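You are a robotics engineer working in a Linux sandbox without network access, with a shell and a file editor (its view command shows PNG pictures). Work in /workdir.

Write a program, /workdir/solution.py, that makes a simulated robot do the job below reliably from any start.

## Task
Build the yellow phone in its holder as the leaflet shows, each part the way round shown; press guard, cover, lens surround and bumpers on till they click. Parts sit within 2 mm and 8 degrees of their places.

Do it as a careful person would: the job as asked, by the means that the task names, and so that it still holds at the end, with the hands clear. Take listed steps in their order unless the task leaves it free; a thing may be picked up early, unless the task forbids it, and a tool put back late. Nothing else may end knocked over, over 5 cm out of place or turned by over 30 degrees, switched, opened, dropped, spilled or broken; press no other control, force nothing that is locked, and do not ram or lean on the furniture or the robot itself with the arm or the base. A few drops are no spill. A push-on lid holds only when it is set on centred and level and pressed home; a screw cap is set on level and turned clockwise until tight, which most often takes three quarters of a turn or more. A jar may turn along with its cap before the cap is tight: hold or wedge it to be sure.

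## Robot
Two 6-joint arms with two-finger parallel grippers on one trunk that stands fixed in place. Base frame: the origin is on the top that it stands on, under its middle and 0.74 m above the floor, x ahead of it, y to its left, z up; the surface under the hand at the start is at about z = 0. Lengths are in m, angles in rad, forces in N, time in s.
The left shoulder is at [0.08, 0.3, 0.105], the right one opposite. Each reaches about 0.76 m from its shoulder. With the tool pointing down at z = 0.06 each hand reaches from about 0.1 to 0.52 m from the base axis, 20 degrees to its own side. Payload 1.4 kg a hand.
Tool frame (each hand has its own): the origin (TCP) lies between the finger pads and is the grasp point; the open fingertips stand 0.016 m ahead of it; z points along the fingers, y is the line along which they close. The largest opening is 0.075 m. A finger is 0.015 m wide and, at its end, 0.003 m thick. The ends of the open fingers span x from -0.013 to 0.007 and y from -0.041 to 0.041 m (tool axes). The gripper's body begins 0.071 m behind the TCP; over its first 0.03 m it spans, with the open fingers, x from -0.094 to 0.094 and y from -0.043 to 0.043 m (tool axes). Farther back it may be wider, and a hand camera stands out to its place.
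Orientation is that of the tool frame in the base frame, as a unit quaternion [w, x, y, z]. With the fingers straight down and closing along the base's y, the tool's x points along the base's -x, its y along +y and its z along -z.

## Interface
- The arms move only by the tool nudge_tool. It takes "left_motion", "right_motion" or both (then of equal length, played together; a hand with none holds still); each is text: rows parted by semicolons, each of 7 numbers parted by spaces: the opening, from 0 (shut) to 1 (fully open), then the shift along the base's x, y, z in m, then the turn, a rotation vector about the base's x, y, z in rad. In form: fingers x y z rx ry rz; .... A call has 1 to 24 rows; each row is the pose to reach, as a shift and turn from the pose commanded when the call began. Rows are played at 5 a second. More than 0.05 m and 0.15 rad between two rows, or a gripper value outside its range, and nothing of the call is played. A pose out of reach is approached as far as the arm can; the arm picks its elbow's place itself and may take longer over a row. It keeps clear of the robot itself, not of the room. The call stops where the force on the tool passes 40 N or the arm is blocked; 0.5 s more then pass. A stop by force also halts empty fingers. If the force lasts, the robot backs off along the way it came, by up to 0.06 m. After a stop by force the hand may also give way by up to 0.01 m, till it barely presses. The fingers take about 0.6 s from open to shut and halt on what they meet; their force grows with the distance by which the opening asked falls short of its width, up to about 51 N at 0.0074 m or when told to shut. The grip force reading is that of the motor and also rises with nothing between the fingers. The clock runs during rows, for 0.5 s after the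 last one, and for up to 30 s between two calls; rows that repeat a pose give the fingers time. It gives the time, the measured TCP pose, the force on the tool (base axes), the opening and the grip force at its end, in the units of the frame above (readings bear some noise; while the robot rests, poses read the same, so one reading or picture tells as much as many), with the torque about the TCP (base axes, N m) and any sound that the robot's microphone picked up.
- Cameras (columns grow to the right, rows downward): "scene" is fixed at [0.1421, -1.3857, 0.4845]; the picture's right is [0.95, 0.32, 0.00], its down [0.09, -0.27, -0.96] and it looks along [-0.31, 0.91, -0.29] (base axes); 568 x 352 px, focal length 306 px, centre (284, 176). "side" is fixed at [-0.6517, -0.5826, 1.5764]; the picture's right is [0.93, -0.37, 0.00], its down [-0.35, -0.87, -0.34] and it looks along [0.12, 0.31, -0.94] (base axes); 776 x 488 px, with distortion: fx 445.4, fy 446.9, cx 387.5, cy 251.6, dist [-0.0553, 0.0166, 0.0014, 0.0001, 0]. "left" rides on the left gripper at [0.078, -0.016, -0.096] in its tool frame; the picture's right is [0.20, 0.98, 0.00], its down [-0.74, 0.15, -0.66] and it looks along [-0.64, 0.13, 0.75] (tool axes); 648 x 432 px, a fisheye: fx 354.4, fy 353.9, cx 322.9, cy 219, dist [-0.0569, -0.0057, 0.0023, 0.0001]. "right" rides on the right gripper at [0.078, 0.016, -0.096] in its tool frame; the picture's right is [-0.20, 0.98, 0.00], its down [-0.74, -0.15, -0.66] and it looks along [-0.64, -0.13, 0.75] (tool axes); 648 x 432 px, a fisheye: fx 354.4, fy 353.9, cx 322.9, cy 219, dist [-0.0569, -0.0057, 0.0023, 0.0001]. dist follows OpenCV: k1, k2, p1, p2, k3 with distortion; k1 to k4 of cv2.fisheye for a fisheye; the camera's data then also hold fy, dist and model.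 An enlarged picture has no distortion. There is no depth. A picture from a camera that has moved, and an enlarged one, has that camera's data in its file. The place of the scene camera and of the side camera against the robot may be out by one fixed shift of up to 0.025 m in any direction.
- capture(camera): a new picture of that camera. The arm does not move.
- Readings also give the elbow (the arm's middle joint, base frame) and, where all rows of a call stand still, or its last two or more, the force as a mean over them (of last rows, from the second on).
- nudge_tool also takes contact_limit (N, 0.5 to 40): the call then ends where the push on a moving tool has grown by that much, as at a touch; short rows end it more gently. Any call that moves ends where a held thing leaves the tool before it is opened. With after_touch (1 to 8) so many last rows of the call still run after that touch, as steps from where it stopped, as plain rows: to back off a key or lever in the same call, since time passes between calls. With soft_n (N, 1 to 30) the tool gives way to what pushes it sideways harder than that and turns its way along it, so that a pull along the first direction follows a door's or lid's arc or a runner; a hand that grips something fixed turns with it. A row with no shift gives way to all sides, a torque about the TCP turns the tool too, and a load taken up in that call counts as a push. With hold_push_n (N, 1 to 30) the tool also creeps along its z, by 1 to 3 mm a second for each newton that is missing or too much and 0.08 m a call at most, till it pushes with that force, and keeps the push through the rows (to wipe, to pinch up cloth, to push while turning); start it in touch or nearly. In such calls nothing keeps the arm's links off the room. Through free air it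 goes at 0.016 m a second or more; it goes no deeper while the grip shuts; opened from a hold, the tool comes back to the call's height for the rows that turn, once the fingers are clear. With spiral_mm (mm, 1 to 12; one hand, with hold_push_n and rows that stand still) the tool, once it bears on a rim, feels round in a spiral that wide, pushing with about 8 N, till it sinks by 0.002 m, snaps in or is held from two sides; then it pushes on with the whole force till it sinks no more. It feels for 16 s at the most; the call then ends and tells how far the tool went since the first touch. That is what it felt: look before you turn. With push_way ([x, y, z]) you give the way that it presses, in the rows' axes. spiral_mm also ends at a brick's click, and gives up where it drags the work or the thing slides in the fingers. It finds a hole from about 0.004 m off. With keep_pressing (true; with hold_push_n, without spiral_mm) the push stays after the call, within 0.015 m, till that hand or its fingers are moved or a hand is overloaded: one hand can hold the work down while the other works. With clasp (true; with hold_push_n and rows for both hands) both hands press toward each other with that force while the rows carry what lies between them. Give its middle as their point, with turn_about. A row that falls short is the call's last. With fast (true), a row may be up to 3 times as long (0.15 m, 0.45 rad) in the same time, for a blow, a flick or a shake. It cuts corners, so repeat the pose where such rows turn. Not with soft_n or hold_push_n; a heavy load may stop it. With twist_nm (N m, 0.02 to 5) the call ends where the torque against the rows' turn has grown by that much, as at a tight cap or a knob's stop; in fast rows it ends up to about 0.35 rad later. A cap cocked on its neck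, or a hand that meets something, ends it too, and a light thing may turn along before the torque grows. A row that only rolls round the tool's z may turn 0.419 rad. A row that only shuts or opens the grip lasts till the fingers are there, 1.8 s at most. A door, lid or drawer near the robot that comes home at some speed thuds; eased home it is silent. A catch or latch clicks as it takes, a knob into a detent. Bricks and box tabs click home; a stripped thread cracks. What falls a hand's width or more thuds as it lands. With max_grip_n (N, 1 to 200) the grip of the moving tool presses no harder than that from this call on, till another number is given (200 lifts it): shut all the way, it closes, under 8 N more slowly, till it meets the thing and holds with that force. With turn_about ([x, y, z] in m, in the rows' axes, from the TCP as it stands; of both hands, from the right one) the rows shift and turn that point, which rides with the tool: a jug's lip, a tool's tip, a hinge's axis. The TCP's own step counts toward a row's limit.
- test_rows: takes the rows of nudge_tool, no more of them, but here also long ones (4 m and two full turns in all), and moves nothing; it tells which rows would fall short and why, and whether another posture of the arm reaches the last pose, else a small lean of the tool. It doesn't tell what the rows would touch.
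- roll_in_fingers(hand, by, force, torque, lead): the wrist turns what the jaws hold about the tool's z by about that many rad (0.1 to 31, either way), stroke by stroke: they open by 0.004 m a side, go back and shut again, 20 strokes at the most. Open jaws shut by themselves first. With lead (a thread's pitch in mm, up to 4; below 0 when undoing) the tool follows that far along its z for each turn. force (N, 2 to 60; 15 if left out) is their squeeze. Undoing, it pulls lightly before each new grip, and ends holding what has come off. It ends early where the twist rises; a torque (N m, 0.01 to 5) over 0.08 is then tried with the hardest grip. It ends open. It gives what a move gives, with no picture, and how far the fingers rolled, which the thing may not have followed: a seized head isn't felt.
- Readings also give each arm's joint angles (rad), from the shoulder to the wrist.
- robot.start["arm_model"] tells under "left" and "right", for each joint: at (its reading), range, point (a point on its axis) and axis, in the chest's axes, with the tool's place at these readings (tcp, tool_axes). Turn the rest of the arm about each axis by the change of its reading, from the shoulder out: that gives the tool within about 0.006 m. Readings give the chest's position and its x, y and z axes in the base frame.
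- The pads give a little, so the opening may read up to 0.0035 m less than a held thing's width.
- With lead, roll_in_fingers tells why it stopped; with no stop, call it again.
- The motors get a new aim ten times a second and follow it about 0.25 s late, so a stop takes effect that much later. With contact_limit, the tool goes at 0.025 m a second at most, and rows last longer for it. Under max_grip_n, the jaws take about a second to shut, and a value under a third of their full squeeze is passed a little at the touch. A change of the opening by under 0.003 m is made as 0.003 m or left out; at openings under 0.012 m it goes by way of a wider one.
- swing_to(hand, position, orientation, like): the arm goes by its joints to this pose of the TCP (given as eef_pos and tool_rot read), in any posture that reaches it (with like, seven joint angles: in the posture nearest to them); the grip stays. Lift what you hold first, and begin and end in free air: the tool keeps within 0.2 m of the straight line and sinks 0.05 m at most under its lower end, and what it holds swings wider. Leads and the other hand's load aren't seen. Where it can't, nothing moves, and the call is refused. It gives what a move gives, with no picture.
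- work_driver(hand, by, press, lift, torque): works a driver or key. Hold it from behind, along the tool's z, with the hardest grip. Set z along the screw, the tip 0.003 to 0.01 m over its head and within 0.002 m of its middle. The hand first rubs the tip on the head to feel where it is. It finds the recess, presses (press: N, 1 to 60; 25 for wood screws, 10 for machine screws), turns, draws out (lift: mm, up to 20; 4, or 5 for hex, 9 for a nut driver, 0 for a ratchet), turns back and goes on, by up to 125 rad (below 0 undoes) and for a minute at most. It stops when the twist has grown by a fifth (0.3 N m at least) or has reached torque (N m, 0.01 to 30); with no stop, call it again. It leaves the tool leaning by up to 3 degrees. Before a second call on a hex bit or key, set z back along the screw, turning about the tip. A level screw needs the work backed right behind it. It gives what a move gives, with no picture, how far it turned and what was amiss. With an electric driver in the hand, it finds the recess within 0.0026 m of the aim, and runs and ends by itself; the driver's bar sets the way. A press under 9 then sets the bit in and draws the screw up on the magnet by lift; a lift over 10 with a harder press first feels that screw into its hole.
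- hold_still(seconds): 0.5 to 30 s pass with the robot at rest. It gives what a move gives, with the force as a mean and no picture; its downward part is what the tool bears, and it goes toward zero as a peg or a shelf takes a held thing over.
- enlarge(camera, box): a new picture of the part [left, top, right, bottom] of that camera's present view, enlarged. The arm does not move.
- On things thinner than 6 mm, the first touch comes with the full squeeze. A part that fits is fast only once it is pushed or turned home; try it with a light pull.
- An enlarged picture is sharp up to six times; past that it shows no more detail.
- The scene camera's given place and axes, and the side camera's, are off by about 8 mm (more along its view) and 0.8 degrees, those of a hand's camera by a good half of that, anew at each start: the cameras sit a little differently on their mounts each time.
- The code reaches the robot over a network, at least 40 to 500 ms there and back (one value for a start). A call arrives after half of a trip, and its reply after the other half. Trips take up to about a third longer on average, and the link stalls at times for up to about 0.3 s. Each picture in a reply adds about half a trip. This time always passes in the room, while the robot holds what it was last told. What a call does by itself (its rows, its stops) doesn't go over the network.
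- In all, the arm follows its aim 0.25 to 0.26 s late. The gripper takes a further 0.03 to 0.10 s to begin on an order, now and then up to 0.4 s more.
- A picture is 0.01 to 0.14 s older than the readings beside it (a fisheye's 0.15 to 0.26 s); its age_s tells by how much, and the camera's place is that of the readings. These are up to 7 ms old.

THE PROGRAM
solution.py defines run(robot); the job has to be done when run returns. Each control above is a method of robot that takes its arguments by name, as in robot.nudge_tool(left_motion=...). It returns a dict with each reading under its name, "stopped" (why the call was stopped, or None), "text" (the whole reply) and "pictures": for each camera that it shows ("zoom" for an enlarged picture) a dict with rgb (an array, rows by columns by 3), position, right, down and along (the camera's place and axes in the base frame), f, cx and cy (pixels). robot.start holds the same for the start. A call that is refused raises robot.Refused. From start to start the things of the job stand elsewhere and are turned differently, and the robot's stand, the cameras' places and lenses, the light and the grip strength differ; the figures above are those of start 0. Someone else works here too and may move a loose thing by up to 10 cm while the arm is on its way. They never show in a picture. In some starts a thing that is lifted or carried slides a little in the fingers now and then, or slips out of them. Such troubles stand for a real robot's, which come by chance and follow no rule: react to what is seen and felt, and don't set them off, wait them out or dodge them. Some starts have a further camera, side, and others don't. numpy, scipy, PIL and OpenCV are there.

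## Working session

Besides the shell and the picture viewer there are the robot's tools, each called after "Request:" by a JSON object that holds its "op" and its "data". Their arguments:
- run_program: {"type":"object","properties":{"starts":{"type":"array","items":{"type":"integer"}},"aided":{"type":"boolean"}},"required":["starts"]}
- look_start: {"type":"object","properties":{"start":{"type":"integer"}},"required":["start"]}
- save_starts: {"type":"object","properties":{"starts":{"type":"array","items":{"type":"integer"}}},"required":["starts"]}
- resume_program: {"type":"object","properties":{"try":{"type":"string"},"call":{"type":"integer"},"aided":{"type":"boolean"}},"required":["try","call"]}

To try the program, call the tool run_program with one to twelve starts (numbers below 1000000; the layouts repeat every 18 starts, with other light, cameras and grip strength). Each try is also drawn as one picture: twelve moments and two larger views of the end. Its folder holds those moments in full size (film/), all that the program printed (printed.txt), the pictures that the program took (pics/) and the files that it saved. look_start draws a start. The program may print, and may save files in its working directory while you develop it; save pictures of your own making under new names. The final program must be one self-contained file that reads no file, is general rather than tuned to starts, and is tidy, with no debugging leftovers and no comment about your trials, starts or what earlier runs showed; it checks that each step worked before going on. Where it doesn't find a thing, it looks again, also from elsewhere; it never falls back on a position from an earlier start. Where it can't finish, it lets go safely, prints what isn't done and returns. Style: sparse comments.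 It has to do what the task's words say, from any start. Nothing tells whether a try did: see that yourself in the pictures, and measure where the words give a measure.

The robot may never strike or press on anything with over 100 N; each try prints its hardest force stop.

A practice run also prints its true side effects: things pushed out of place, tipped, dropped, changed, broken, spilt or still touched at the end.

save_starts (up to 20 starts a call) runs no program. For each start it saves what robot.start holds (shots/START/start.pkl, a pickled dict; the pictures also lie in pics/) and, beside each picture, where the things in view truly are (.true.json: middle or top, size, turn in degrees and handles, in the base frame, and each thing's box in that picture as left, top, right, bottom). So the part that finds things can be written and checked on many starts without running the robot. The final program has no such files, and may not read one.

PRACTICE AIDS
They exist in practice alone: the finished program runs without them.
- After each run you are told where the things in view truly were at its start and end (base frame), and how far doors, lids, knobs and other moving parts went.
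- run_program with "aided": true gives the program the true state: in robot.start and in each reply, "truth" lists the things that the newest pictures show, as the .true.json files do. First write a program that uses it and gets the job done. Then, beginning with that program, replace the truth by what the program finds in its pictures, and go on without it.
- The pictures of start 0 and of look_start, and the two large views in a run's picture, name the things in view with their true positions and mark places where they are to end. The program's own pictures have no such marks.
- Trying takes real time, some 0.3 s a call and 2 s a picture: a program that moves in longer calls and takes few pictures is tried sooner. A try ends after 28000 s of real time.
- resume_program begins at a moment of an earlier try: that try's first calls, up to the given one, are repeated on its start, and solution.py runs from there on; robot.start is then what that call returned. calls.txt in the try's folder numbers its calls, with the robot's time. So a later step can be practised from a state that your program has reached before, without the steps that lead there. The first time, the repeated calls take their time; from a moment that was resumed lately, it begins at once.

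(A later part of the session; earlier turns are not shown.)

```bash
cd /workdir; cat src/h_bench.py src/i_sight.py
```

```text
class Part:
    def __init__(self, kind, T):
        self.kind, self.T, self.seated = kind, T, False
        self.worth = self.share = self.support = 0.0
        self.covariance = None

    @property
    def middle(self):
        return apply(self.T, self.kind.middle)

    @property
    def solids(self):
        return placed(self.kind.shape.solids, self.T)

    @property
    def sure(self):
        return self.seated or self.support > 0.5 and self.worth > 20 * self.kind.radius

    @property
    def flat(self):
        return abs(self.T[2, :3]).max() > 0.9997 or (self.kind is BUMPER and abs(self.T[2, 2]) < 0.025)

    @property
    def bottom(self):
        return apply(self.T, self.kind.hull)[:, 2].min()


class Relief:
    """The height of everything that is in the hands' way, on a fine grid."""

    CORNER, CELL = np.array([-400, -520]), 0.5

    def __init__(self, z=None):
        self.z = np.zeros((1800, 2080), np.float32) if z is None else z.copy()

    def paint(self, points, height, cut=False):
        cells = (points[:, :2] - self.CORNER) / self.CELL - 0.5
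        low = np.clip(cells.min(0).astype(int) - 1, 0, None)
        area = self.z[low[0]:int(cells[:, 0].max()) + 2, low[1]:int(cells[:, 1].max()) + 2]
        if area.size:
            mask = np.zeros(area.shape, np.uint8)
            cv2.fillConvexPoly(mask, cv2.convexHull((16 * (cells - low)[:, ::-1]).astype(np.int32)), 1, shift=4)
            area[mask > 0] = height if cut else np.maximum(area[mask > 0], height)

    def add(self, part):
        for block in part.kind.shape.blocks:
            if block.z[1] > block.z[0] and not block.hollow:
                points = apply(part.T, block.hull())
                self.paint(points, points[:, 2].max())

    def at(self, points):
        cells = ((points[..., :2] - self.CORNER) / self.CELL).astype(int)
        return self.z[np.clip(cells[..., 0], 0, len(self.z) - 1), np.clip(cells[..., 1], 0, self.z.shape[1] - 1)]

    def lift(self, poses, points, floor=0.0):
        """How far the points, carried by each pose, have to rise to be clear."""
        points = points @ np.swapaxes(poses[..., :3, :3], -1, -2) + poses[..., None, :3, 3]
        return (np.maximum(self.at(points), floor) - points[..., 2]).max(-1)


class Bench:
    """What is known of the work place."""

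    def __init__(self):
        self.parts, self.stands, self.leaflet = [], [], None
        self.fixed = Relief()
        self.fixed.paint(MAT.hull(), MAT_TOP)
        for block in HOLDER + [OUTER]:
            self.fixed.paint(block.hull(), block.z[1])
        self.fixed.paint(INNER.hull(), LEDGE, cut=True)
        self.fixed.paint(BAY.hull(), PARTITION, cut=True)
        for kind in (LOGIC, BATTERY):
            self.fixed.paint(apply(kind.places[0], kind.hull * 0.95), FLOOR, cut=True)

    def add_leaflet(self, foot):
        """The leaflet leans back from its foot, away from the robot."""
        self.leaflet = apply(foot, [(LEAFLET_LEAN * max(z - LEAFLET_FOOT, 0), y, z)
                                    for z in np.linspace(0, 265, 40) for y in (-214, 214)])
        for depth in np.arange(0, 190, 1.0):
            self.fixed.paint(apply(foot, [(x, y, 0) for x in (depth - 0.5, 200) for y in (-216, 216)]),
                             LEAFLET_FOOT + 1.04 * depth / LEAFLET_LEAN + 1)

    def lacks(self, kind):
        return sum(part.kind is kind for part in self.parts) < len(kind.places)

    def add(self, part):
        self.parts.append(part)
        raised = not part.kind.chunky and part.T[2, 2] > 0.999 and abs(part.T[2, 3] - STAND) < 1
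        if raised and self.fixed.at(part.middle) <= MAT_TOP and not any(
                norm(bar.mean(0) - part.middle) < 0.7 * part.kind.radius for bar in self.stands):
            self.add_stand(part)

    def add_stand(self, part):
        """A flat part that lies raised has two bars under it, which stay."""
        size = part.kind.size[:2]
        long = size == size.max()
        for end in (0.29, -0.29):
            bar = Block(np.where(long, 5, size + (8 if part.kind is SURROUND else -5)), (MAT_TOP - STAND, 0), None,
                        at=long * size * end)
            self.stands.append(apply(part.T, bar.hull()))
            self.fixed.paint(self.stands[-1], STAND)

    def relief(self, *without):
        relief = Relief(self.fixed.z)
        for part in self.parts:
            if part not in without:
                relief.add(part)
        return relief

    def solids(self, near, reach, *without):
        """What may hide things round a point."""
        solids = [s for part in self.parts if part not in without
                  and norm(part.middle[:2] - near[:2]) < reach + part.kind.radius for s in part.solids]
        if OUTER.covers(near[None])[0] and near[2] < COVER_TOP:
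            solids += WALLS
        return solids + [MAT.planes()] * int(near[2] < MAT_TOP - 1)

    def scenery(self, without):
        """Known things as corner points, their colours, and whether they hide all that came before."""
        greys = [DARK, SLATE, SILVER, PALE, WHITE]
        if self.leaflet is not None:
            yield self.leaflet[4:], ALL_COLOURS, False
            yield self.leaflet[:6], greys, False
        for points in self.stands + [block.hull() for block in HOLDER]:
            yield points, greys[2:], False
        yield OUTER.hull(), greys + [ORANGE, AMBER, GOLD], False
        yield BAY.hull()[:4], greys, True
        for kind in (LOGIC, BATTERY):
            yield apply(kind.places[0], kind.body.hull()[:4] * 0.8), greys[2:], True
        for part in sorted(self.parts, key=lambda part: part.middle[2]):
            if part not in without:
                yield apply(part.T, part.kind.hull), part.kind.colours + [SILVER] * (part.kind is BATTERY), False
                if part.kind is COVER and part.T[2, 2] > 0:
                    yield apply(part.T, COVER.body.hull() * (0.96, 0.98, 1)), [SLATE, DARK], True
                    for stud in COVER.shape.blocks[2:6]:
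                        yield apply(part.T, stud.hull()), [SILVER, PALE], False


# Per colour: log brightness against the mat's, log red / green, log blue / green; then their spreads.
TINTS = np.array([
    (-0.05, -0.72, 0.34, 0.35, 0.07, 0.05), (-0.85, -0.06, 0.05, 0.22, 0.07, 0.08), (-0.45, -0.07, 0.05, 0.2, 0.05, 0.05),
    (0.27, -0.05, 0.02, 0.25, 0.05, 0.045), (0.12, 0.04, -0.12, 0.35, 0.035, 0.035), (0.0, -0.03, 0.01, 0.17, 0.05, 0.045),
    (0.47, -0.02, -0.01, 0.18, 0.04, 0.04), (-0.28, 0.82, -0.03, 0.22, 0.15, 0.12), (-0.1, 0.52, -0.95, 0.25, 0.09, 0.24),
    (-0.2, 0.36, -0.68, 0.25, 0.08, 0.2), (-0.12, 0.19, -0.8, 0.25, 0.06, 0.16), (-0.52, -0.92, -0.42, 0.25, 0.17, 0.1),
    (-0.43, -0.48, 0.64, 0.25, 0.1, 0.1)])
BLUE_MAT = 0
ALL_COLOURS = range(len(TINTS))


def tint_density(tint, colour, side):
    """The log density of a colour; side faces are darker, and bluer above the mat."""
    mean, spread = TINTS[colour, :3], np.diag(TINTS[colour, 3:] ** 2)
    if side:
        bounce = np.array([-0.06, -0.19, 0.14])
        mean, spread = mean + bounce - 0.42 * X, 1.3 * spread + np.outer(bounce, bounce)
    root = np.linalg.cholesky(inv(spread)).T
    far = cv2.transform(tint, np.c_[root, -root @ mean])
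    return np.float32(np.log(np.linalg.det(root))) - 4.5 * np.log1p(cv2.transform(far * far, np.ones((1, 3)) / 6))


def measure_tint(view, balance):
    """Brightness and colour of each pixel, freed from the light; the mat in view updates the balance."""
    rgb = view.smooth(0.7)
    small = rgb[4::8, 4::8]
    r, g, b = np.moveaxis(small, -1, 0) + 1
    mat = (g > 1.6 * r) & (b > 1.12 * g) & (b < 1.7 * g) & (g > 40) & (b < 250)
    if mat.sum() > 300:
        balance.append(np.median(small[mat] / g[mat, None], 0))
    gains = ((0.455, 1, 1.43) / np.median(balance, 0)).astype(np.float32)
    r, g, b = np.moveaxis(small * gains, -1, 0) + 1
    table = (abs(r / g - 1.04) < 0.05) & (abs(b / g - 0.88) < 0.05)
    weight = (mat | table).astype(np.float32) + 1e-6
    light = np.log(g / np.where(table, 1.19, 1)).astype(np.float32)
    overall = (light * weight).sum() / weight.sum()
    near = [cv2.GaussianBlur(a, (0, 0), 7) for a in (weight * (light - overall), weight)]
    light = cv2.resize(overall + near[0] / (near[1] + 0.05), rgb.shape[1::-1])
    logs = np.log(rgb * gains * (120 / np.exp(light))[..., None] + 8) - np.float32(np.log(128))
    return cv2.transform(logs, np.array([[1 / 3] * 3, [1, -1, 0], [0, -1, 1]]))


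def fit_part(view, kind, T, doubt, reaches, others=(), prior=None):
    def edges(T):
        points, tangents, outward, rim, _ = kind.shape.visible_edges(T, view.eye, others)
        return points, tangents, outward, np.where(rim, 1, 0.5), lambda inner, _, outer: norm(
            (inner - outer) * np.sqrt(200 / (inner + outer + 20).mean(-1, keepdims=True)))

    return Fit(view, edges, T, doubt, reaches, prior)


def doubt_in(T, shifts, turns):
    """A covariance from spreads (mm, degrees) along the axes of T."""
    R = np.kron(np.eye(2), T[:3, :3])
    return R * np.r_[shifts, np.array(turns) * DEG] ** 2 @ R.T


def attitudes(kind, leaning):
    """The orientations to try for a part."""
    if leaning:
        k = np.arange(120) + 0.5
        tips = np.arccos(1 - k / 60)[:, None] * np.c_[np.cos(2.4 * k), np.sin(2.4 * k), 0 * k]
        spins = np.arange(0, 360 / (kind.symmetry or 360), 15) * DEG
        return (turn(tips)[:, None] @ turn(Z * spins[:, None])).reshape(-1, 3, 3)
    sides = [(0 * X, kind.symmetry or 360), (np.pi * X, kind.symmetry or 360)]
    if kind.chunky:
        sides += [(np.pi / 2 * axis, 1) for axis in (X, Y)[:1 + (kind.symmetry == 2)]]
    step = 10 if kind.radius < 20 else 5
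    return np.array([turn(Z * yaw * DEG) @ turn(tip) for tip, n in sides for yaw in np.arange(0, 360 / n, step)])


class Sight:
    """Looks for parts in a view, against what is known to be there already."""

    def __init__(self, view, arm, bench, without=()):
        self.view, self.arm, self.bench, self.without = view, arm, bench, without
        self.relief = bench.relief(*without)
        self.hand = arm.hand_solids(view.T @ inv(arm.mount(arm.errors)))
        self.known = np.zeros(view.rgb.shape[:2], np.uint16)
        for points, colours, alone in bench.scenery(without):
            self.mark(points, colours, alone)
        for points in arm.hand_hulls(view.T @ inv(arm.mount(arm.errors))):
            self.mark(points, ALL_COLOURS)
        tint = measure_tint(view, arm.balance)
        self.density = np.empty((2, len(TINTS), *self.known.shape), np.float16)
        for side, colour in np.ndindex(self.density.shape[:2]):
            self.density[side, colour] = tint_density(tint, colour, side)
        self.weigh()

    def mark(self, points, colours, alone=False):
        """Notes the colours that a known thing brings into the picture."""
        points = points[unit(points - self.view.eye) @ self.view.T[:3, 2] > 0.1]
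        if len(points) > 2:
            mask = np.zeros(self.known.shape, np.uint8)
            cv2.fillConvexPoly(mask, cv2.convexHull(self.view.project(points).astype(np.int32)), 1)
            mask = (mask if alone else cv2.dilate(mask, np.ones((7, 7), np.uint8))) > 0
            self.known[mask] = sum(1 << c for c in set(colours)) | self.known[mask] * (not alone)

    def weigh(self):
        ground = np.maximum(self.density[0, [BLUE_MAT, TABLE]].astype(np.float32).max(0), 0.5)
        for c in ALL_COLOURS:
            ground = np.where(self.known & (1 << c), np.maximum(ground, self.density[:, c].astype(np.float32).max(0)), ground)
        self.evidence = np.empty_like(self.density)
        for side, colour in np.ndindex(self.density.shape[:2]):
            self.evidence[side, colour] = np.clip((self.density[side, colour] - ground) / 3, -1, 1)
        self.evidence[:, :, self.known == sum(1 << c for c in ALL_COLOURS)] = 0
        # Metal that does not face up mirrors whatever is near.
        self.evidence[1, [SILVER, GOLD]] = np.maximum(self.evidence[0, [SILVER, GOLD]], -0.15)
        self.evidence[..., [0, -1], :] = self.evidence[..., [0, -1]] = 0

    def agree(self, colours, up, uv, table=None):
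        """The evidence for colours at pixels."""
        h, w = self.known.shape
        u, v = np.clip(uv[..., 0] + 0.5, 0, w - 1).astype(int), np.clip(uv[..., 1] + 0.5, 0, h - 1).astype(int)
        return (self.evidence if table is None else table).ravel()[(((up < 0.8) * len(TINTS) + colours) * h + v) * w + u]

    def clues(self, kind, middle, size):
        """Points whose surroundings show the colours of a part."""
        axes = [np.arange(-s / 2, s / 2, 1.5) for s in size]
        points = np.stack(np.meshgrid(*axes, [0], indexing='ij'), -1)[:, :, 0] + (*middle[:2], MAT_TOP + 4)
        best = self.evidence[:, kind.colours].astype(np.float32).max((0, 1))
        found = np.maximum(sample(cv2.blur(best, (3, 3)), self.view.project(points)), 0) * self.view.sees(points)
        mean = cv2.GaussianBlur(found.astype(np.float32), (0, 0), kind.radius / 3.3)
        peak = (mean == cv2.dilate(mean, np.ones((int(kind.radius) // 2 * 2 + 1,) * 2))) & (mean > 0.12)
        alone = mean - cv2.GaussianBlur(mean, (0, 0), kind.radius / 1.2)
        peak &= (alone > 0.05) & self.arm.ahead(points) & (abs(points[..., 1]) < 400)
        return points[peak][np.argsort(-alone[peak])]

    def rests(self, kind, point, R):
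        """The poses on the ray through a point in which a part, turned by R, rests on something."""
        under = -((kind.hull - kind.middle) @ R[2]).min()
        levels = np.arange(32, -1, -0.25)
        ray = (point - self.view.eye) / (point - self.view.eye)[2]
        ground = self.relief.at(point + ray * (levels + under - point[2])[:, None])
        levels = set(ground[abs(ground - levels) < 0.2])
        if MAT_TOP in levels and not kind.chunky and R[2, 2] > 0.99:
            levels.add(STAND)
        return [pose(point + ray * (z + under - point[2]) - R @ kind.middle, R) for z in levels]

    def colour_scores(self, kind, faces, R, point, steps, offsets=0):
        """How much of the picture a part explains, for each step from the point and each orientation."""
        normals = faces[:, 3:6] @ np.swapaxes(R, 1, 2)
        weight = faces[:, 6] * np.maximum(normals @ unit(self.view.eye - point), 0)
        shown = np.argsort(-weight, 1)[:, :len(faces) * 6 // 10]
        uv = self.view.project((faces[shown, :3] - kind.middle) @ np.swapaxes(R, 1, 2) + point + offsets)
        weight, up = np.take_along_axis(weight, shown, 1), np.take_along_axis(normals[..., 2], shown, 1)
        shifts = self.view.project(point + steps) - self.view.project(point)
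        return np.array([(weight * self.agree(faces[shown, 7].astype(int), up, uv + s)).sum(1) for s in shifts])

    def lattice(self, n, spread):
        return np.stack(np.mgrid[-n:n + 1, -n:n + 1], -1).reshape(-1, 2) * spread / n @ self.view.T[:3, :2].T

    def guesses(self, kind, point, spread, R, axes, most):
        """The distinct poses near a point that fit the colours best, refined by turns about the axes."""
        steps = self.lattice(4 if len(R) < 400 else 3, spread)
        scores = self.colour_scores(kind, kind.sparse, R, point, steps)
        least = max(0.6 * scores.max(), 0.03 * np.prod(kind.size[:2]))
        while scores.max() > least and (most := most - 1) >= 0:
            k, m = np.unravel_index(scores.argmax(), scores.shape)
            scores[:, (R * R[m]).sum((1, 2)) > 2.6] = 0
            middle, best = point + steps[k], R[m]
            for size in (1, 0.6, 0.35):
                turns = turn(np.vstack([0 * Z, axes, -axes]) * size * 9 * DEG / max(kind.radius / 15, 1)) @ best
                fine = self.lattice(1, size * spread / 6)
                near = self.colour_scores(kind, kind.shape.faces, turns, middle, fine)
                k, m = np.unravel_index(near.argmax(), near.shape)
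                middle, best = middle + fine[k], turns[m]
            yield middle, best

    def judge(self, kind, T, doubt, reaches, prior=None):
        """A part fitted to the edges, with how much of the picture it explains and how well."""
        others = self.hand + self.bench.solids(T[:3, 3], 25 + kind.radius, *self.without)
        fit = fit_part(self.view, kind, T, doubt, reaches, others, prior)
        part = Part(kind, fit.T)
        part.covariance = fit.covariance
        points, area, colours, up = kind.shape.visible_faces(fit.T, self.view.eye, others)
        uv = self.view.project(points)
        area = area * self.view.inside(uv)
        colour = area @ self.agree(colours, up, uv)
        part.share, part.support = colour / (area.sum() + 0.2 * np.prod(kind.size[:2])), fit.support
        own = np.max([self.agree(c, up, uv, self.density) for c in kind.colours], 0)
        misplaced = (area * (up > 0.8)) @ np.minimum(own - self.agree(colours, up, uv, self.density), 2)
        part.worth = colour - 0.8 * misplaced + 2.5 * fit.count * kind.step * (2 * fit.support - 0.6)
        if not part.flat and np.ptp(self.relief.at(apply(fit.T, 1.2 * kind.hull))) < 1:
            part.worth -= 0.3 * abs(part.worth)  # Nothing is known there that it could lean on.
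        return part

    def facing(self, part):
        return unit(self.view.eye - part.middle) @ part.T[:3, 2]

    def closed_end_shows(self, bumper):
        """The closed end of a bumper is of one even colour; the other has the hole."""
        T = self.laid(BUMPER, bumper.T if self.facing(bumper) > 0 else BUMPER.twins(bumper.T)[0]).T
        angles = np.arange(0, 360, 15)[:, None] * DEG
        rings = np.hstack([np.cos(angles), np.sin(angles), 0 * angles]) * np.array([1, 1.9, 2.8])[:, None, None]
        red = sample(self.view.smooth(0.7), self.view.project(apply(T, rings + BUMPER.size[2] * Z)))[..., 0]
        trace('  even %.2f facing %.2f' % (np.percentile(red, 12) / np.percentile(red, 85), self.facing(bumper)))  #DBG
        return np.percentile(red, 12) > 0.76 * np.percentile(red, 85)

    def laid(self, kind, T):
        doubt = doubt_in(pose(), (1.5, 1.5, 0.2), (0.2, 0.2, 5))
        return self.judge(kind, T, doubt, kind.step * np.array([2, 1.2, 0.7, 0.4]))

    def lying(self, kind, point, spread, most=3):
        """The best fits of a part that lies flat near a point."""
        return [self.laid(kind, T) for middle, R in self.guesses(kind, point, spread, attitudes(kind, False), Z[None], most)
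                for T in self.rests(kind, middle, R)]

    def follow(self, part, spread, doubt, axis=Z):
        """A part found again near its pose; it may have turned a little about the axis."""
        kind = part.kind
        turns = turn(axis * np.arange(-2, 3)[:, None] * 8 * DEG / max(kind.radius / 15, 1)) @ part.T[:3, :3]
        starts = [part.T] + [pose(middle - R @ kind.middle, R)
                             for middle, R in self.guesses(kind, part.middle, spread, turns, axis[None], 1)]
        reaches = kind.step * np.array([2, 1.2, 0.7, 0.4])
        return by_worth(self.judge(kind, T, doubt, reaches, part.T) for T in starts)[0]

    def propped(self, kind, T):
        """A free fit, moved along the line of sight till the part touches what is under it."""
        T = self.judge(kind, T, doubt_in(pose(), (2, 2, 2), (10, 10, 10)), kind.step * np.array([2.5, 1.6, 1])).T
        ray = unit(apply(T, kind.middle) - self.view.eye)
        poses = shifted(T, np.arange(-25, 25, 0.25)[:, None] * ray)
        T = poses[np.argmax(self.relief.lift(poses, kind.shape.faces[:, :3]) > 0.4)]
        return self.judge(kind, T, doubt_in(pose(), (1, 1, 0.3), (5, 5, 5)), (1, 0.7, 0.4))

    def leaning(self, kind, point, most):
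        """Fits of a part that stands on the table near a point and leans on the mat's edge."""
        edge = max(MAT.planes()[:-2], key=lambda plane: plane @ np.r_[point, 1])
        out, away = edge[:3], edge @ np.r_[point, 1]
        if not (kind.chunky and -15 < away < 25):
            return []
        R = attitudes(kind, True)
        body = (kind.shape.edges[::2, :3] - kind.middle) @ np.swapaxes(R, 1, 2)
        across, low = body @ out, body[..., 2].min(1, keepdims=True)
        offsets = -np.where(body[..., 2] < low + MAT_TOP, across, 0).min(1, keepdims=True) * out - (low + MAT_TOP) * Z
        stable = np.where(body[..., 2] < low + 1, across, -9).max(1) > 1
        R, offsets = R[stable], offsets[stable]
        start = np.r_[(point - away * out)[:2], MAT_TOP]
        steps = np.arange(-12, 12.1, 1.2)[:, None] * np.cross(Z, out)
        scores = self.colour_scores(kind, kind.sparse, R, start, steps, offsets[:, None])
        starts = pose(start + steps[scores.argmax(0)] + offsets - R @ kind.middle, R)[np.argsort(-scores.max(0))]
        doubt = doubt_in(pose(), (1.5, 1.5, 0.5), (8, 8, 8))
        return by_worth(self.judge(kind, T, doubt, kind.step * np.array([3, 2, 1.2, 0.7, 0.4]))
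                        for T in starts[:most * (scores.max() > 0.04 * np.prod(kind.size[:2]))])

    def with_twins(self, parts):
        parts = by_worth(parts)
        return by_worth(parts + [self.laid(part.kind, T) for part in parts[:2] for T in part.kind.twins(part.T)])

    def examine(self, kinds, last):
        """Fits of these kinds of part where one was last, best first; leaning ones too if none lies clearly flat."""
        point, spread = last.middle, 4 + last.kind.radius / 8
        found = self.with_twins(part for kind in kinds for part in self.lying(kind, point, spread, 5))
        if not found or found[0].support < 0.8:
            found += [part for part in sift(self, [last.kind], point, (50, 50)) if part.sure]
            found = by_worth(found)
        if not found or found[0].support < 0.8:
            starts = [(part.kind, part.T) for part in found[:2]] + [
                (last.kind, shifted(last.T, step)) for step in self.lattice(1, 3)] + [
                (kind, pose(middle - R @ kind.middle, R)) for kind in kinds if kind.chunky
                for middle, R in self.guesses(kind, point, spread, attitudes(kind, True), np.eye(3), 10)]
            found += [self.propped(*start) for start in starts]
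            found += [part for kind in kinds for part in self.leaning(kind, point, 40)[:3]]
        return self.with_twins(found)


def agreed(sights, parts):
    """The fits that all the sights together bear out best, each as the last sight shows it."""
    for part in parts:
        doubt = doubt_in(pose(), (1.5, 1.5, 0.2), (0.2, 0.2, 4)) if part.flat else doubt_in(pose(), (1.5, 1.5, 0.7), [4] * 3)
        fits = [part]
        for sight in sights:
            fits.append(sight.judge(part.kind, fits[-1].T, doubt, part.kind.step * np.array([3, 2, 1.2, 0.7, 0.4])))
            if not part.flat:
                doubt = fits[-1].covariance + doubt_in(pose(), (0.7, 0.7, 0.5), [1] * 3)
        fits[-1].worth = np.mean([fit.worth for fit in fits[1:]])
        fits[-1].support = np.mean([fit.support for fit in fits[1:]])
        yield fits[-1]


def plain(part, sights):
    """Whether the sights leave no doubt how the part lies."""
    usual = part.T[2, 2] > 0.5 or len(sights) > 1
    return part.flat and part.sure and part.support > (0.65 if usual else 0.8) and (
        part.kind is not BUMPER or max(abs(sight.facing(part)) for sight in sights) > 0.35)


def by_worth(parts):
    """The parts, best first; one that lies in an unusual way has to be clearly better."""
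    return sorted(parts, key=lambda part: -part.worth * (0.85 if not part.flat else 1 if part.T[2, 2] > 0.9 else 0.93))


def find_leaflet(views):
    """The pose of the leaflet's foot, where the paper begins behind the mat, or None."""
    steps, count = 0, 0
    for view in views:
        colours, points, seen = view.from_above((225, 0, LEAFLET_FOOT), (110, 640), 1.0)
        light = np.log(colours[..., 0] + 10)
        seen = seen[4:] & seen[:-4] & (norm(points[4:] - view.eye) < 400)
        steps += np.clip(light[4:] - light[:-4], -0.1, 0.3) * (colours[:-4, :, 2] < 1.15 * colours[:-4, :, 0]) * seen
        count += seen
    steps = (steps - 0.1 * count) / np.maximum(count, 1)
    best = 20, None
    for slope in np.arange(-0.1, 0.1, 0.004):
        rows = np.arange(len(steps))[:, None] + (slope * points[0, :, 1]).round().astype(int)
        sums = np.take_along_axis(steps, np.clip(rows, 0, len(steps) - 1), 0).cumsum(1)
        score = sums[:, 420:] - sums[:, :-420]
        score[np.argmax(score.max(1) > 0.6 * score.max()) + 3:] = 0
        i, j = np.unravel_index(score.argmax(), score.shape)
        if score[i, j] > best[0]:
            foot = pose((points[i + 2, 0, 0], 0, 0), turn(-Z * slope))
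            best = score[i, j], foot @ pose(Y * points[0, j + 210, 1])
    return best[1]


def overlap(a, b):
    """Whether two found parts claim the same room."""
    def inside(p, q):
        return (abs(apply(inv(p.T), q.middle) - p.kind.middle) < p.kind.middle + p.kind.size * (0.5, 0.5, 0) + 4).all()
    return inside(a, b) or inside(b, a)


def sift(sight, kinds, middle, size, leaning=False):
    """All fits of these kinds of part that a view suggests."""
    found = []
    for kind in kinds:
        for point in sight.clues(kind, middle, size)[:6 if kind.radius < 15 else 2]:
            found += sight.lying(kind, point, 3 + kind.radius / 4)
            if leaning:
                found += sight.leaning(kind, point, 20)[:1]
    return [part for part in found if part.share > 0.1 and part.support > 0.25]
```

```bash
cd /workdir; cat src/j_plan.py; cat dev/common.py; cat dev/p.py
```

```text
TILTS = np.array([0, 8, -8, 16, -16, 24, -24, 30, -32, 34, -39, -45]) * DEG
EASY = 9.0


class Move:
    """A way to take a part to a goal. The hold is the part's pose in the tool's axes."""

    def __init__(self, arm, part, hold, width, opening, goal, cost):
        self.arm, self.part, self.hold, self.goal, self.cost = arm, part, hold, goal, cost
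        self.width, self.opening, self.least, self.final = width, opening, 0.5 * width, False

    @property
    def outline(self):
        return apply(self.hold, self.part.kind.hull)

    def drop(self, relief):
        """How far over the goal the part must be let go for the fingers to have room."""
        return max(relief.lift(self.goal @ inv(self.hold), hand_points(self.width, self.width + 2.5, 0.3)), 0)

    def clear(self, relief):
        """The height over the goal at which neither part nor hand would touch, were they somewhat off."""
        points = np.vstack([apply(self.hold, self.part.kind.shape.edges[:, :3]), hand_points(self.width, self.width, 0)])
        return relief.lift(shifted(self.goal @ inv(self.hold), 3 * np.array([X, Y, -X, -Y])), points).max()


def closing_ways(part):
    """The lines along which the fingers can close on a part, with its width along each."""
    R, size = part.T[:3, :3], part.kind.size
    if part.kind.symmetry:
        return [(s * R[:, i], size[i]) for i in (0, 1) for s in (1, -1) if abs(R[2, i]) < 0.65 and size[i] < 66]
    if abs(R[2, 2]) > 0.97:
        return [(R @ turn(Z * a) @ X, size[0]) for a in np.arange(0, 360, 15) * DEG]
    return [(s * unit(np.cross(Z, R[:, 2])), size[0]) for s in (1, -1)]


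def pad_area(part, tools):
    """The area in which a pad meets the part, and its middle's distance from the part's."""
    pad = np.stack(np.meshgrid(np.linspace(-5, 5, 11), 0, -np.arange(0.1, 9, 0.2)), -1).reshape(-1, 3)
    half = np.r_[part.kind.body.half, part.kind.body.z[1] / 2]
    holds = inv(part.T @ pose(half[2] * Z)) @ tools
    points = pad @ np.swapaxes(holds[:, :3, :3], 1, 2) + holds[:, None, :3, 3]
    on = (abs(points) < half).all(-1)
    if not part.kind.symmetry:
        on &= norm(points[..., :2]) < 1.5
    # The very end of a pad holds poorly.
    on = on * np.where(pad[:, 2] > -0.8, 0 if part.kind.chunky else 0.3, 1)
    count = on.sum(1)
    return count * (0.2 if part.kind.symmetry else 0.5), norm(
        (points * on[..., None]).sum(1) / np.maximum(count, 1)[:, None] * (1, 1, 0.3))


def grasp_families(part, relief):
    """For each closing line and tilt, the tool poses that hold the part and touch nothing else."""
    kind = part.kind
    body = apply(part.T, kind.body.hull())
    middle, height = body.mean(0), kind.body.z[1]
    for way, width in closing_ways(part):
        down = unit(way[2] * way - Z)
        side = np.cross(way, down)
        top, span = ((middle - body) @ down).max(), ((body - middle) @ side).max()
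        openings = np.minimum(width + np.array([10, 6, 3.5]), OPEN)
        rooms = [hand_points(width, opening, margin) for opening, margin in zip(openings, (1.5, 1, 0.3))]
        for tilt in TILTS:
            depths = [d - 5.6 * abs(np.sin(tilt)) for d in (0.75, 1.4, 1.9, 2.4, 3.0, 3.8, 4.6, 5.6, 6.8, 8, 10)
                      if d < 2 * top + 0.8 + 3 * abs(tilt)]
            offsets = (0, 15, -15, 30, -30) if span > 50 else np.array([0, 2, -2, 4, -4, 6.5, -6.5]) + 4 * tilt
            spots = np.array([middle + side * u + down * (d - top) for u in offsets for d in depths])
            tools = pose(spots, turn(way * tilt) @ np.c_[side, way, down])
            area, lever = pad_area(part, tools)
            free = np.array([relief.lift(tools, room) < -min(0.6, height / 5) for room in rooms])
            choice = free.argmax(0)
            cost = 25 / (area + 1) + 1.2 * lever / (span + 3) + 4 * tilt ** 2 + np.array([0, 0.5, 2])[choice]
            good = free.any(0) & (area > (8 if height > 2 else 1.5))
            if good.any():
                yield tools[good], width, openings[choice[good]], cost[good]


def reach_cost(arm, tools):
    margin = np.minimum(arm.ease(tools), arm.joints_for(shifted(tools, 30 * Z))[1] + 0.02)
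    return np.where(margin > 0.02, np.interp(margin, (0.02, 0.05, 0.25), (4, 1, 0)), np.inf)


def transfers(arms, part, goals, extra, relief, slack):
    """The best move to each goal that can be reached, cheapest first. Drops over slack count against it."""
    families = list(grasp_families(part, relief))
    if not families or not len(goals):
        return []
    carries = goals @ inv(part.T)
    firsts = np.array([family[0][0] for family in families])
    lasts = carries @ firsts[:, None]
    reach = np.full((len(arms),) + lasts.shape[:2], np.inf)
    for cost, arm in zip(reach, arms):
        first = reach_cost(arm, firsts)
        rows, columns = np.nonzero(np.isfinite(first)[:, None] & (lasts[..., 2, 2] < -0.68))
        if len(rows):
            cost[rows, columns] = first[rows] + reach_cost(arm, lasts[rows, columns])
    bounds = reach.min(0) + np.array([family[3].min() for family in families])[:, None] + extra
    moves = {}
    for i, k in zip(*np.unravel_index(np.argsort(bounds, None)[:400], bounds.shape)):
        if bounds[i, k] < (moves[k].cost if k in moves else np.inf):
            tools, width, openings, costs = families[i]
            drop = np.maximum(relief.lift(carries[k] @ tools, hand_points(width, width + 2.5, 0.3)), 0)
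            total = bounds[i, k] - costs.min() + costs + 0.1 * drop + 0.8 * np.maximum(drop - slack, 0)
            j = total.argmin()
            if drop[j] < slack + 7 and (k not in moves or total[j] < moves[k].cost):
                moves[k] = Move(arms[reach[:, i, k].argmin()], part, inv(tools[j]) @ part.T, width, openings[j],
                                goals[k], total[j])
    return sorted(moves.values(), key=lambda move: move.cost)


def free_spots(arms, kind, relief):
    """Roomy points of the mat: one handy for each arm and one for both."""
    points = np.stack(np.mgrid[-170:190:2, -270:270:2, :1], -1)[:, :, 0] + MAT_TOP * Z
    room = 2 * cv2.distanceTransform((relief.at(points) == MAT_TOP).astype(np.uint8), cv2.DIST_L2, 5)
    room -= min(kind.radius, 45)
    awkward = [abs(norm(points - apply(arm.base, arm.chain.points[0])) - 330) + 0.3 * norm(points) for arm in arms]
    costs = [cost + 4 * np.maximum(30 - room, 0) + 1000 * (room < 8) for cost in awkward + [np.max(awkward, 0)]]
    return np.unique([points.reshape(-1, 3)[cost.argmin()] for cost in costs], axis=0)


def resting_poses(part, up, spots, leans):
    """Poses on the mat in which the part's own direction `up` is on top, or nearly so."""
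    now = part.T[2, :3]
    for lean in leans:
        top = turn(unit(np.cross(up, now)) * min(lean, np.arccos(np.clip(up @ now, -1, 1)))) @ up
        R = Rotation.align_vectors([Z], [top])[0].as_matrix()
        R = turn(Z * np.arange(0, 360, 30)[:, None] * DEG) @ R
        for spot in spots:
            centres = spot - (part.kind.hull - part.kind.middle).dot(top).min() * Z
            for T in pose(centres - R @ part.kind.middle, R):
                yield T, lean


def sides_of(part):
    """The directions of the part that can be on top when it rests, from upright to upside down."""
    now = part.T[2, :3]
    across = [X, -X, Y, -Y] if part.kind.symmetry or abs(now[2]) > 0.97 else [unit(now * (1, 1, 0))]
    return [[Z], across if part.kind.chunky else [], [-Z]]


class Planner:
    """Chooses the next move for a part: to its place, or first onto the mat to turn it or take it anew."""

    def __init__(self, arms, bench, part, place):
        self.arms, self.place, self.relief = arms, place, bench.relief(part)
        self.spots = free_spots(arms, part.kind, self.relief)

    def staging(self, part, ups, leans):
        options = [option for up in ups if up @ part.T[2, :3] > -0.3
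                   for option in resting_poses(part, up, self.spots, leans)]
        goals = np.array([T for T, _ in options]).reshape(-1, 4, 4)
        yaws = np.arctan2(goals[:, 1, 0], goals[:, 0, 0]) * (part.kind.symmetry or 0)
        tall = goals[:, 2, :3].dot(part.kind.size * (1, 1, 0)) ** 2 / part.kind.radius ** 2
        extra = np.array([4 * lean for _, lean in options]) + tall - (goals[:, 2, 2] > 0.9) * (np.cos(yaws) - 1) / 2
        clear = np.all([self.relief.lift(shifted(goals, 4 * way), part.kind.shape.faces[:, :3]) < 0.5
                        for way in (X, Y, -X, -Y)], 0)
        return transfers(self.arms, part, goals[clear], extra[clear], self.relief, 0)

    def progress(self, part):
        """The moves that bring a part to its place or nearer to upright."""
        rank = np.digitize(-part.T[2, 2], (-0.7, 0.7))
        if tilt_of(part.T) > 6 * DEG:
            for ups in sides_of(part)[:rank + (not part.flat)]:
                moves = [move for move in self.staging(part, ups, (0, 6 * DEG, 13 * DEG)) if move.cost < 2 * EASY]
                if moves:
                    return moves
            return []
        moves = transfers(self.arms, part, part.kind.alike(self.place), 0, self.relief, part.kind.mouth - 1)
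        for move in moves:
            move.final = True
        return moves

    def plan(self, part):
        moves = self.progress(part)
        if moves and moves[0].final and moves[0].cost < EASY:
            return moves[0]
        options = [move for move in moves if not move.final][:8]
        if not options:
            sides = sum(sides_of(part), [])
            options = self.staging(part, [max(sides, key=lambda up: up @ part.T[2, :3])], (0,))[:12]
        limit = moves[0].cost - 2 if moves and moves[0].final else 1.5 * EASY
        for move in options:
            up = max(sum(sides_of(Part(part.kind, move.goal)), []), key=lambda up: up @ move.goal[2, :3])
            level = Rotation.align_vectors([Z], [move.goal[:3, :3] @ up])[0].as_matrix()
            rest = Part(part.kind, pose(move.goal[:3, 3], level @ move.goal[:3, :3]))
            rest.T[2, 3] += MAT_TOP - rest.bottom
            if any(onward.cost < limit for onward in self.progress(rest)):
                return move
        return next(iter(moves + options), None)


def pressing_pose(arm, part, relief, beside):
    """A tool pose and opening with which the fingertips bear on the part's top and on nothing beside it."""
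    # The surround is a ring: a fingertip goes aslant across each of its long sides.
    opening = 21.0 * (part.kind is SURROUND)
    way = part.middle - apply(arm.base, arm.chain.points[0])
    leans = np.arange(-4, 5)[:, None] * 8 * DEG
    if opening:
        R = (turn(Z * np.array([48, 132, 228, 312])[:, None] * DEG) @ DOWN @ turn(leans * Y)[:, None]).reshape(-1, 3, 3)
    else:
        rolls = turn(Z * np.arange(0, 360, 15)[:, None] * DEG) @ DOWN
        R = (turn(leans * unit(np.cross(Z, way)))[:, None] @ rolls).reshape(-1, 3, 3)
    R = R[np.isfinite(reach_cost(arm, pose(part.middle, R)))]
    if not len(R):
        raise Trouble(f'no way to press the {part.kind.name}')
    shifts = np.stack(np.mgrid[-2:3, -2:3, :1], -1).reshape(-1, 3) * 1.2 * (not opening)
    # A leaning fingertip touches with its lowest corner, which is to come down near the middle.
    low = R[:, :, 0] * np.clip(-R[:, 2, :1] * 30, -5, 5)
    tools = pose(part.middle + shifts[:, None] - low, R).reshape(-1, 4, 4)
    tools = shifted(tools, relief.lift(tools, hand_points(opening - 0.6, opening, 0))[:, None] * Z)
    room = np.array([beside.lift(tools, hand_points(opening - 0.6, opening, margin)) < -0.3 for margin in (0.3, 1, 2, 3)])
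    cost = (reach_cost(arm, tools) + 6 * (1 + tools[:, 2, 2]) ** 0.5 + 0.4 * np.repeat(norm(shifts), len(R))
            + 0.4 * norm(gap(tools, arm.tool)[:, 3:]) - room.sum(0) - 5 * room[0])
    return tools[cost.argmin()], opening


import pickle, time, traceback
np.set_printoptions(precision=2, suppress=True, linewidth=220)
TRACE = open('trace.txt', 'w'); LOGF = open('log.pkl', 'wb'); COUNT = [0, 0]; T0 = time.time()
def trace(*a):
    print(*a, file=TRACE, flush=True)
def describe(p):
    if p is None: return 'none'
    return '%s %s t%.0f y%.0f w%.0f sh%.2f su%.2f' % (p.kind.name, p.middle.round(1), tilt_of(p.T) / DEG, np.arctan2(p.T[1, 0], p.T[0, 0]) / DEG, p.worth, p.share, p.support)
def log(tag, arm, view, parts=(), **kw):
    jpg = cv2.imencode('.png', view.rgb, [cv2.IMWRITE_PNG_COMPRESSION, 1])[1]
    bench = JOB[0].bench
    pickle.dump(dict(tag=tag, side=arm.side, png=jpg, cam=(dict(f=view.f[0], fy=view.f[1], cx=view.centre[0] + .5, cy=view.centre[1] + .5, dist=view.dist), view.T),
                     tool=view.T @ inv(arm.mount(arm.errors)), opening=arm.opening, parts=[(p.kind.name, p.T) for p in parts if p], balance=np.median(arm.balance, 0),
                     bench=[(p.kind.name, p.T, p.seated) for p in bench.parts], stands=bench.stands, leaflet=bench.leaflet, **kw), LOGF); LOGF.flush()
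    trace('  [pic %d %s]' % (COUNT[0], tag)); COUNT[0] += 1
_play = Arm.play
def _traced_play(self, path, grip=None, **options):
    whole = 'slip'
    try:
        whole = _play(self, path, grip, **options)
        return whole
    finally:
        off = gap(path[-1], self.read)
        extra = [l for l in self.reply['text'].split('\n') if l and not l.startswith(('left_', 'right_', 'chest', 'clock', 'left joints', 'right joints', 'stops so far'))]
        trace('.%.0f' % self.reply['clock'], self.side[0], len(path), options or '', self.tool[:3, 3].round(1), 'off', off[:3].round(1), (off[3:] / DEG).round(1), 'F', self.force, 'op %.1f' % self.opening,
              '' if whole is True else 'BROKEN', extra or '')
Arm.play = _traced_play
JOB = []
_init = Job.__init__
def _job_init(self, robot):
    _init(self, robot); JOB.append(self)
Job.__init__ = _job_init
_run = run
def run(robot):
    try:
        _run(robot)
    except Exception:
        trace(traceback.format_exc()); raise
    finally:
        import resource; trace('END real %.0f s, cpu %.0f s, %d MB' % (time.time() - T0, time.process_time(), resource.getrusage(0).ru_maxrss / 1024))
"""compact per-part report: dev/p.py RUNPREFIX"""
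import sys,glob,re
for d in sorted(glob.glob('/workdir/runs/'+sys.argv[1]+'*')):
    print('##',d.split('/')[-1]); line=''; clock='0'; prev=''
    def nums(s): return [float(x) for x in re.findall(r'-?\d+\.?\d*(?:e-?\d+)?',s)]
    for l in open(d+'/trace.txt'):
        l=l.rstrip()
        if l.startswith('.'):
            clock=l.split()[0][1:]
            if 'BROKEN' in l: line+=' BROKEN'+('(F)' if 'force' in l else '(R)' if 'reach' in l else '')
            if 'snap' in l: line+=' SNAP'
            if 'thud' in l: line+=' THUD'
        elif l.startswith('====='):
            if line: print(line)
            m=re.match(r'===== (.*) (left|right) (final|relay) cost (\S+) hold (\[.*?\]) tilts (\S+) (\S+) (\S+)',l)
            line='%s %s %s %s c%s t%.0f/%.0f w%.0f'%(clock,m[1].split()[0 if m[1][:2] in('lo','bl','la','se','po') else -1][:6],m[2][0],m[3][0],m[4],float(m[6]),float(m[7]),float(m[8]))
        elif l.startswith('  miss'):
            n=nums(l)
            line+=' g' if len(n)==3 else ' m%.1f'%(n[0]**2+n[1]**2)**.5
        elif l.startswith('  held'): n=nums(l); line+=' h%+.1f'%(n[0]-n[1])
        elif l.startswith('  slide'):
            n=nums(l)[-6:]; s,r=sum(x*x for x in n[:3])**.5,sum(x*x for x in n[3:])**.5
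            if s>1.2 or r>3: line+=' SLIDE%.1f/%.0f'%(s,r)
        elif l.startswith('  down'): line+=' '+l.strip().split(' | ')[0].replace(' ','')
        elif l.startswith('  drop'): line+=' d%.1f'%nums(l)[0]
        elif l.startswith('  left'):
            n=nums(l)[-6:]; line+=' L(%.1f %.1f %.1f t%.0f y%.0f)'%(*n[:3],(n[3]**2+n[4]**2)**.5,n[5])
        elif l.startswith('  pressed'): n=nums(l); line+=' P%d:%.1f'%(n[0],n[1])
        elif l.startswith('!!!'): line+=' !!'+l[4:60]
        elif 'JAMMED' in l: line+=' JAMMED'
        elif 'search]' in l: line+=' s' if not line.endswith('s') else 's'
        elif l.startswith(('END','Traceback')) or 'Error' in l: line+=' '+clock+' '+l
    print(line)
```

```bash
cd /workdir; cat dev/ed.py; cat dev/h.py; cat dev/t7.py; cat dev/u5.py; cat dev/v.py
```

```text
def sub(path, old, new, count=1):
    path='/workdir/src/'+path if '/' not in path else path
    s=open(path).read()
    assert old in s, (path, old[:70])
    open(path,'w').write(s.replace(old,new,count))
def between(path, a, b, new):
    path='/workdir/src/'+path if '/' not in path else path
    s=open(path).read(); i=s.index(a); j=s.index(b,i) if b else len(s)
    open(path,'w').write(s[:i]+new+s[j:])
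import sys; sys.path[:0]=['/workdir','/workdir/dev']
from v import *
import time
np.set_printoptions(precision=2,suppress=True,linewidth=200)
class FakeArm:
    def __init__(s,e):
        s.opening=e['opening']; s.errors=None; s.balance=[e['balance']]*3; s._m=inv(e['tool'])@e['cam'][1]; s.tool=e['tool']
    def mount(s,_): return s._m
    def ahead(s,p): return p[...,0]>-255
    hand_solids=Arm.hand_solids; hand_hulls=Arm.hand_hulls
def bench_of(e):
    b=Bench(); b.leaflet=e['leaflet']; b.stands=list(e['stands'])
    for st in b.stands: b.fixed.paint(st,STAND)
    for n,T,seated in e['bench']:
        p=Part(K[n],T); p.seated=seated; b.parts.append(p)
    return b
def part_of(e,i=0): return Part(K[e['parts'][i][0]],e['parts'][i][1])
def sight_of(e):
    b=bench_of(e); wo=[]
    if e['parts'] and e['tag']!='tile':
        p=part_of(e); wo=[q for q in b.parts if q.kind is p.kind and norm(q.middle-p.middle)<8]
    return Sight(view_of(e),FakeArm(e),b,wo)
def describe(p):
    if p is None: return 'none'
    return '%s %s t%.0f y%.0f w%.0f sh%.2f su%.2f' % (p.kind.name[:7], p.middle.round(1), tilt_of(p.T) / DEG, np.arctan2(p.T[1, 0], p.T[0, 0]) / DEG, p.worth, p.share, p.support)
import types, json
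def arms_of(s,bench):
    import off
    _,arms,F=off.layout(s%18)
    for a in arms: a.relief=bench.fixed
    return arms
def full_bench(e):
    b=bench_of(e)
    if b.leaflet is not None:
        a,c=b.leaflet[0],b.leaflet[1]; d=unit(c-a)
        b.add_leaflet(pose((a+c)/2,turn(Z*(np.arctan2(d[1],d[0])-np.pi/2))))
    return b
def mdesc(m):
    if not m: return 'none'
    return '%s %s c%.1f t%.0f/%.0f hold %s open %.1f goal %s'%(m.arm.side[0],'F' if m.final else 'r',m.cost,180-tilt_of(m.part.T@inv(m.hold))/DEG,180-tilt_of(m.goal@inv(m.hold))/DEG,m.hold[:3,3].round(1),m.opening,m.goal[:3,3].round())
from off import *
for s in map(int,sys.argv[1:]):
    bench,arms,F=layout(s); out=[]; t0=time.time()
    for kind in ORDER:
        ps=[p for p in bench.parts if p.kind is kind and not p.seated]
        if not ps: out.append(kind.name[:4]+':none'); continue
        p=ps[0]; place=kind.places[sum(q.seated and q.kind is kind for q in bench.parts)]; o=kind.name[:4]+(':' if p.tilt<3 else '(%d):'%p.tilt)
        for k in range(5):
            pl=Planner(arms,bench,p,place); m=pl.plan(p)
            if not m: o+='--'; break
            o+='%s%.1f/d%.1f/t%d,%d'%(m.arm.side[0],m.cost,m.drop(pl.relief),(np.pi-tilt_of(p.T@inv(m.hold)))/DEG,(np.pi-tilt_of(m.goal@inv(m.hold)))/DEG)
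            if m.final: break
            o+='>'; up=max(sum(sides_of(Part(kind,m.goal)),[]),key=lambda u:u@m.goal[2,:3])
            p.T=pose(m.goal[:3,3],Rotation.align_vectors([Z],[m.goal[:3,:3]@up])[0].as_matrix()@m.goal[:3,:3]); p.T[2,3]+=MAT_TOP-p.bottom
        out.append(o); p.T=place; p.seated=True
    print(s,F[:2],'%.0fs'%(time.time()-t0),' '.join(out),flush=True)
from h import *
for w in sys.argv[1:]:
    r,i=w.split(':'); e=load(r)[int(i)]; b=full_bench(e); arms=arms_of(int(r.split('start')[1]),b); p=part_of(e); b.parts.append(p)
    print(describe(p),'leaflet',b.leaflet[:2,:2].round().tolist(),[(q.kind.name[:4],q.middle[:2].round().tolist()) for q in b.parts if norm(q.middle-p.middle)<120])
    pl=Planner(arms,b,p,p.kind.places[0]); print('spots',pl.spots[:,:2].tolist())
    fam=list(grasp_families(p,pl.relief)); first=np.array([f[0][0] for f in fam])
    rc=[reach_cost(a,first) for a in arms] if fam else []
    for k,f in enumerate(fam):
        T=f[0][0]
        if min(rc[0][k],rc[1][k])<99: print('  yaw %.0f tilt %.0f n%d best %.1f open %.0f reach %.1f %.1f'%(np.arctan2(-T[0,1],T[1,1])/DEG,np.arcsin(T[2,0])/DEG,len(f[0]),f[3].min(),f[2][f[3].argmin()],rc[0][k],rc[1][k]))
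    print(mdesc(pl.plan(p)))
"""dev/v.py RUN cols size i[:half[:raw]] ... -> pics/a.jpg"""
import sys, pickle, glob; sys.path[:0]=['/workdir','/workdir/dev']
import cv2, numpy as np
from lib import *
from draw import *
def load(run):
    d=run if '/' in run else glob.glob('/workdir/runs/'+run+'*')[0]
    f=open(d+'/log.pkl','rb'); out=[]
    while True:
        try: out.append(pickle.load(f))
        except Exception: break
    return out
K={k.name:k for k in KINDS}
def view_of(e):
    c=dict(e['cam'][0]); c['rgb']=cv2.imdecode(e['png'],1)
    return View(c,e['cam'][1])
if __name__=='__main__':
    L=load(sys.argv[1]); ims=[]; S=int(sys.argv[3])
    args=[]
    for a in sys.argv[4:]:
        p=a.split(':')
        if '-' in p[0]:
            lo,hi=p[0].split('-'); args+=[[str(i)]+p[1:] for i in range(int(lo),int(hi)+1)]
        else: args.append(p)
    for p in args:
        e=L[int(p[0])]; v=view_of(e)
        items=[(K[n],T,(0,255,0)) for n,T in e['parts']]
        half=float(p[1]) if len(p)>1 and p[1] else None
        centre=None
        if half:
            centre=apply(items[0][1],items[0][0].middle) if items else e.get('P',e['tool'][:3,3])
        elif e['tag'] in('tile','search'): items+=[(K[n],T,(255,0,255)) for n,T,_ in e['bench']]
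        if len(p)>2: items=[]
        ims.append(overlay(v,items,centre,half,S,'%s %s %s'%(p[0],e['tag'],e['side'][0])))
    sheet(ims,int(sys.argv[2]))
```

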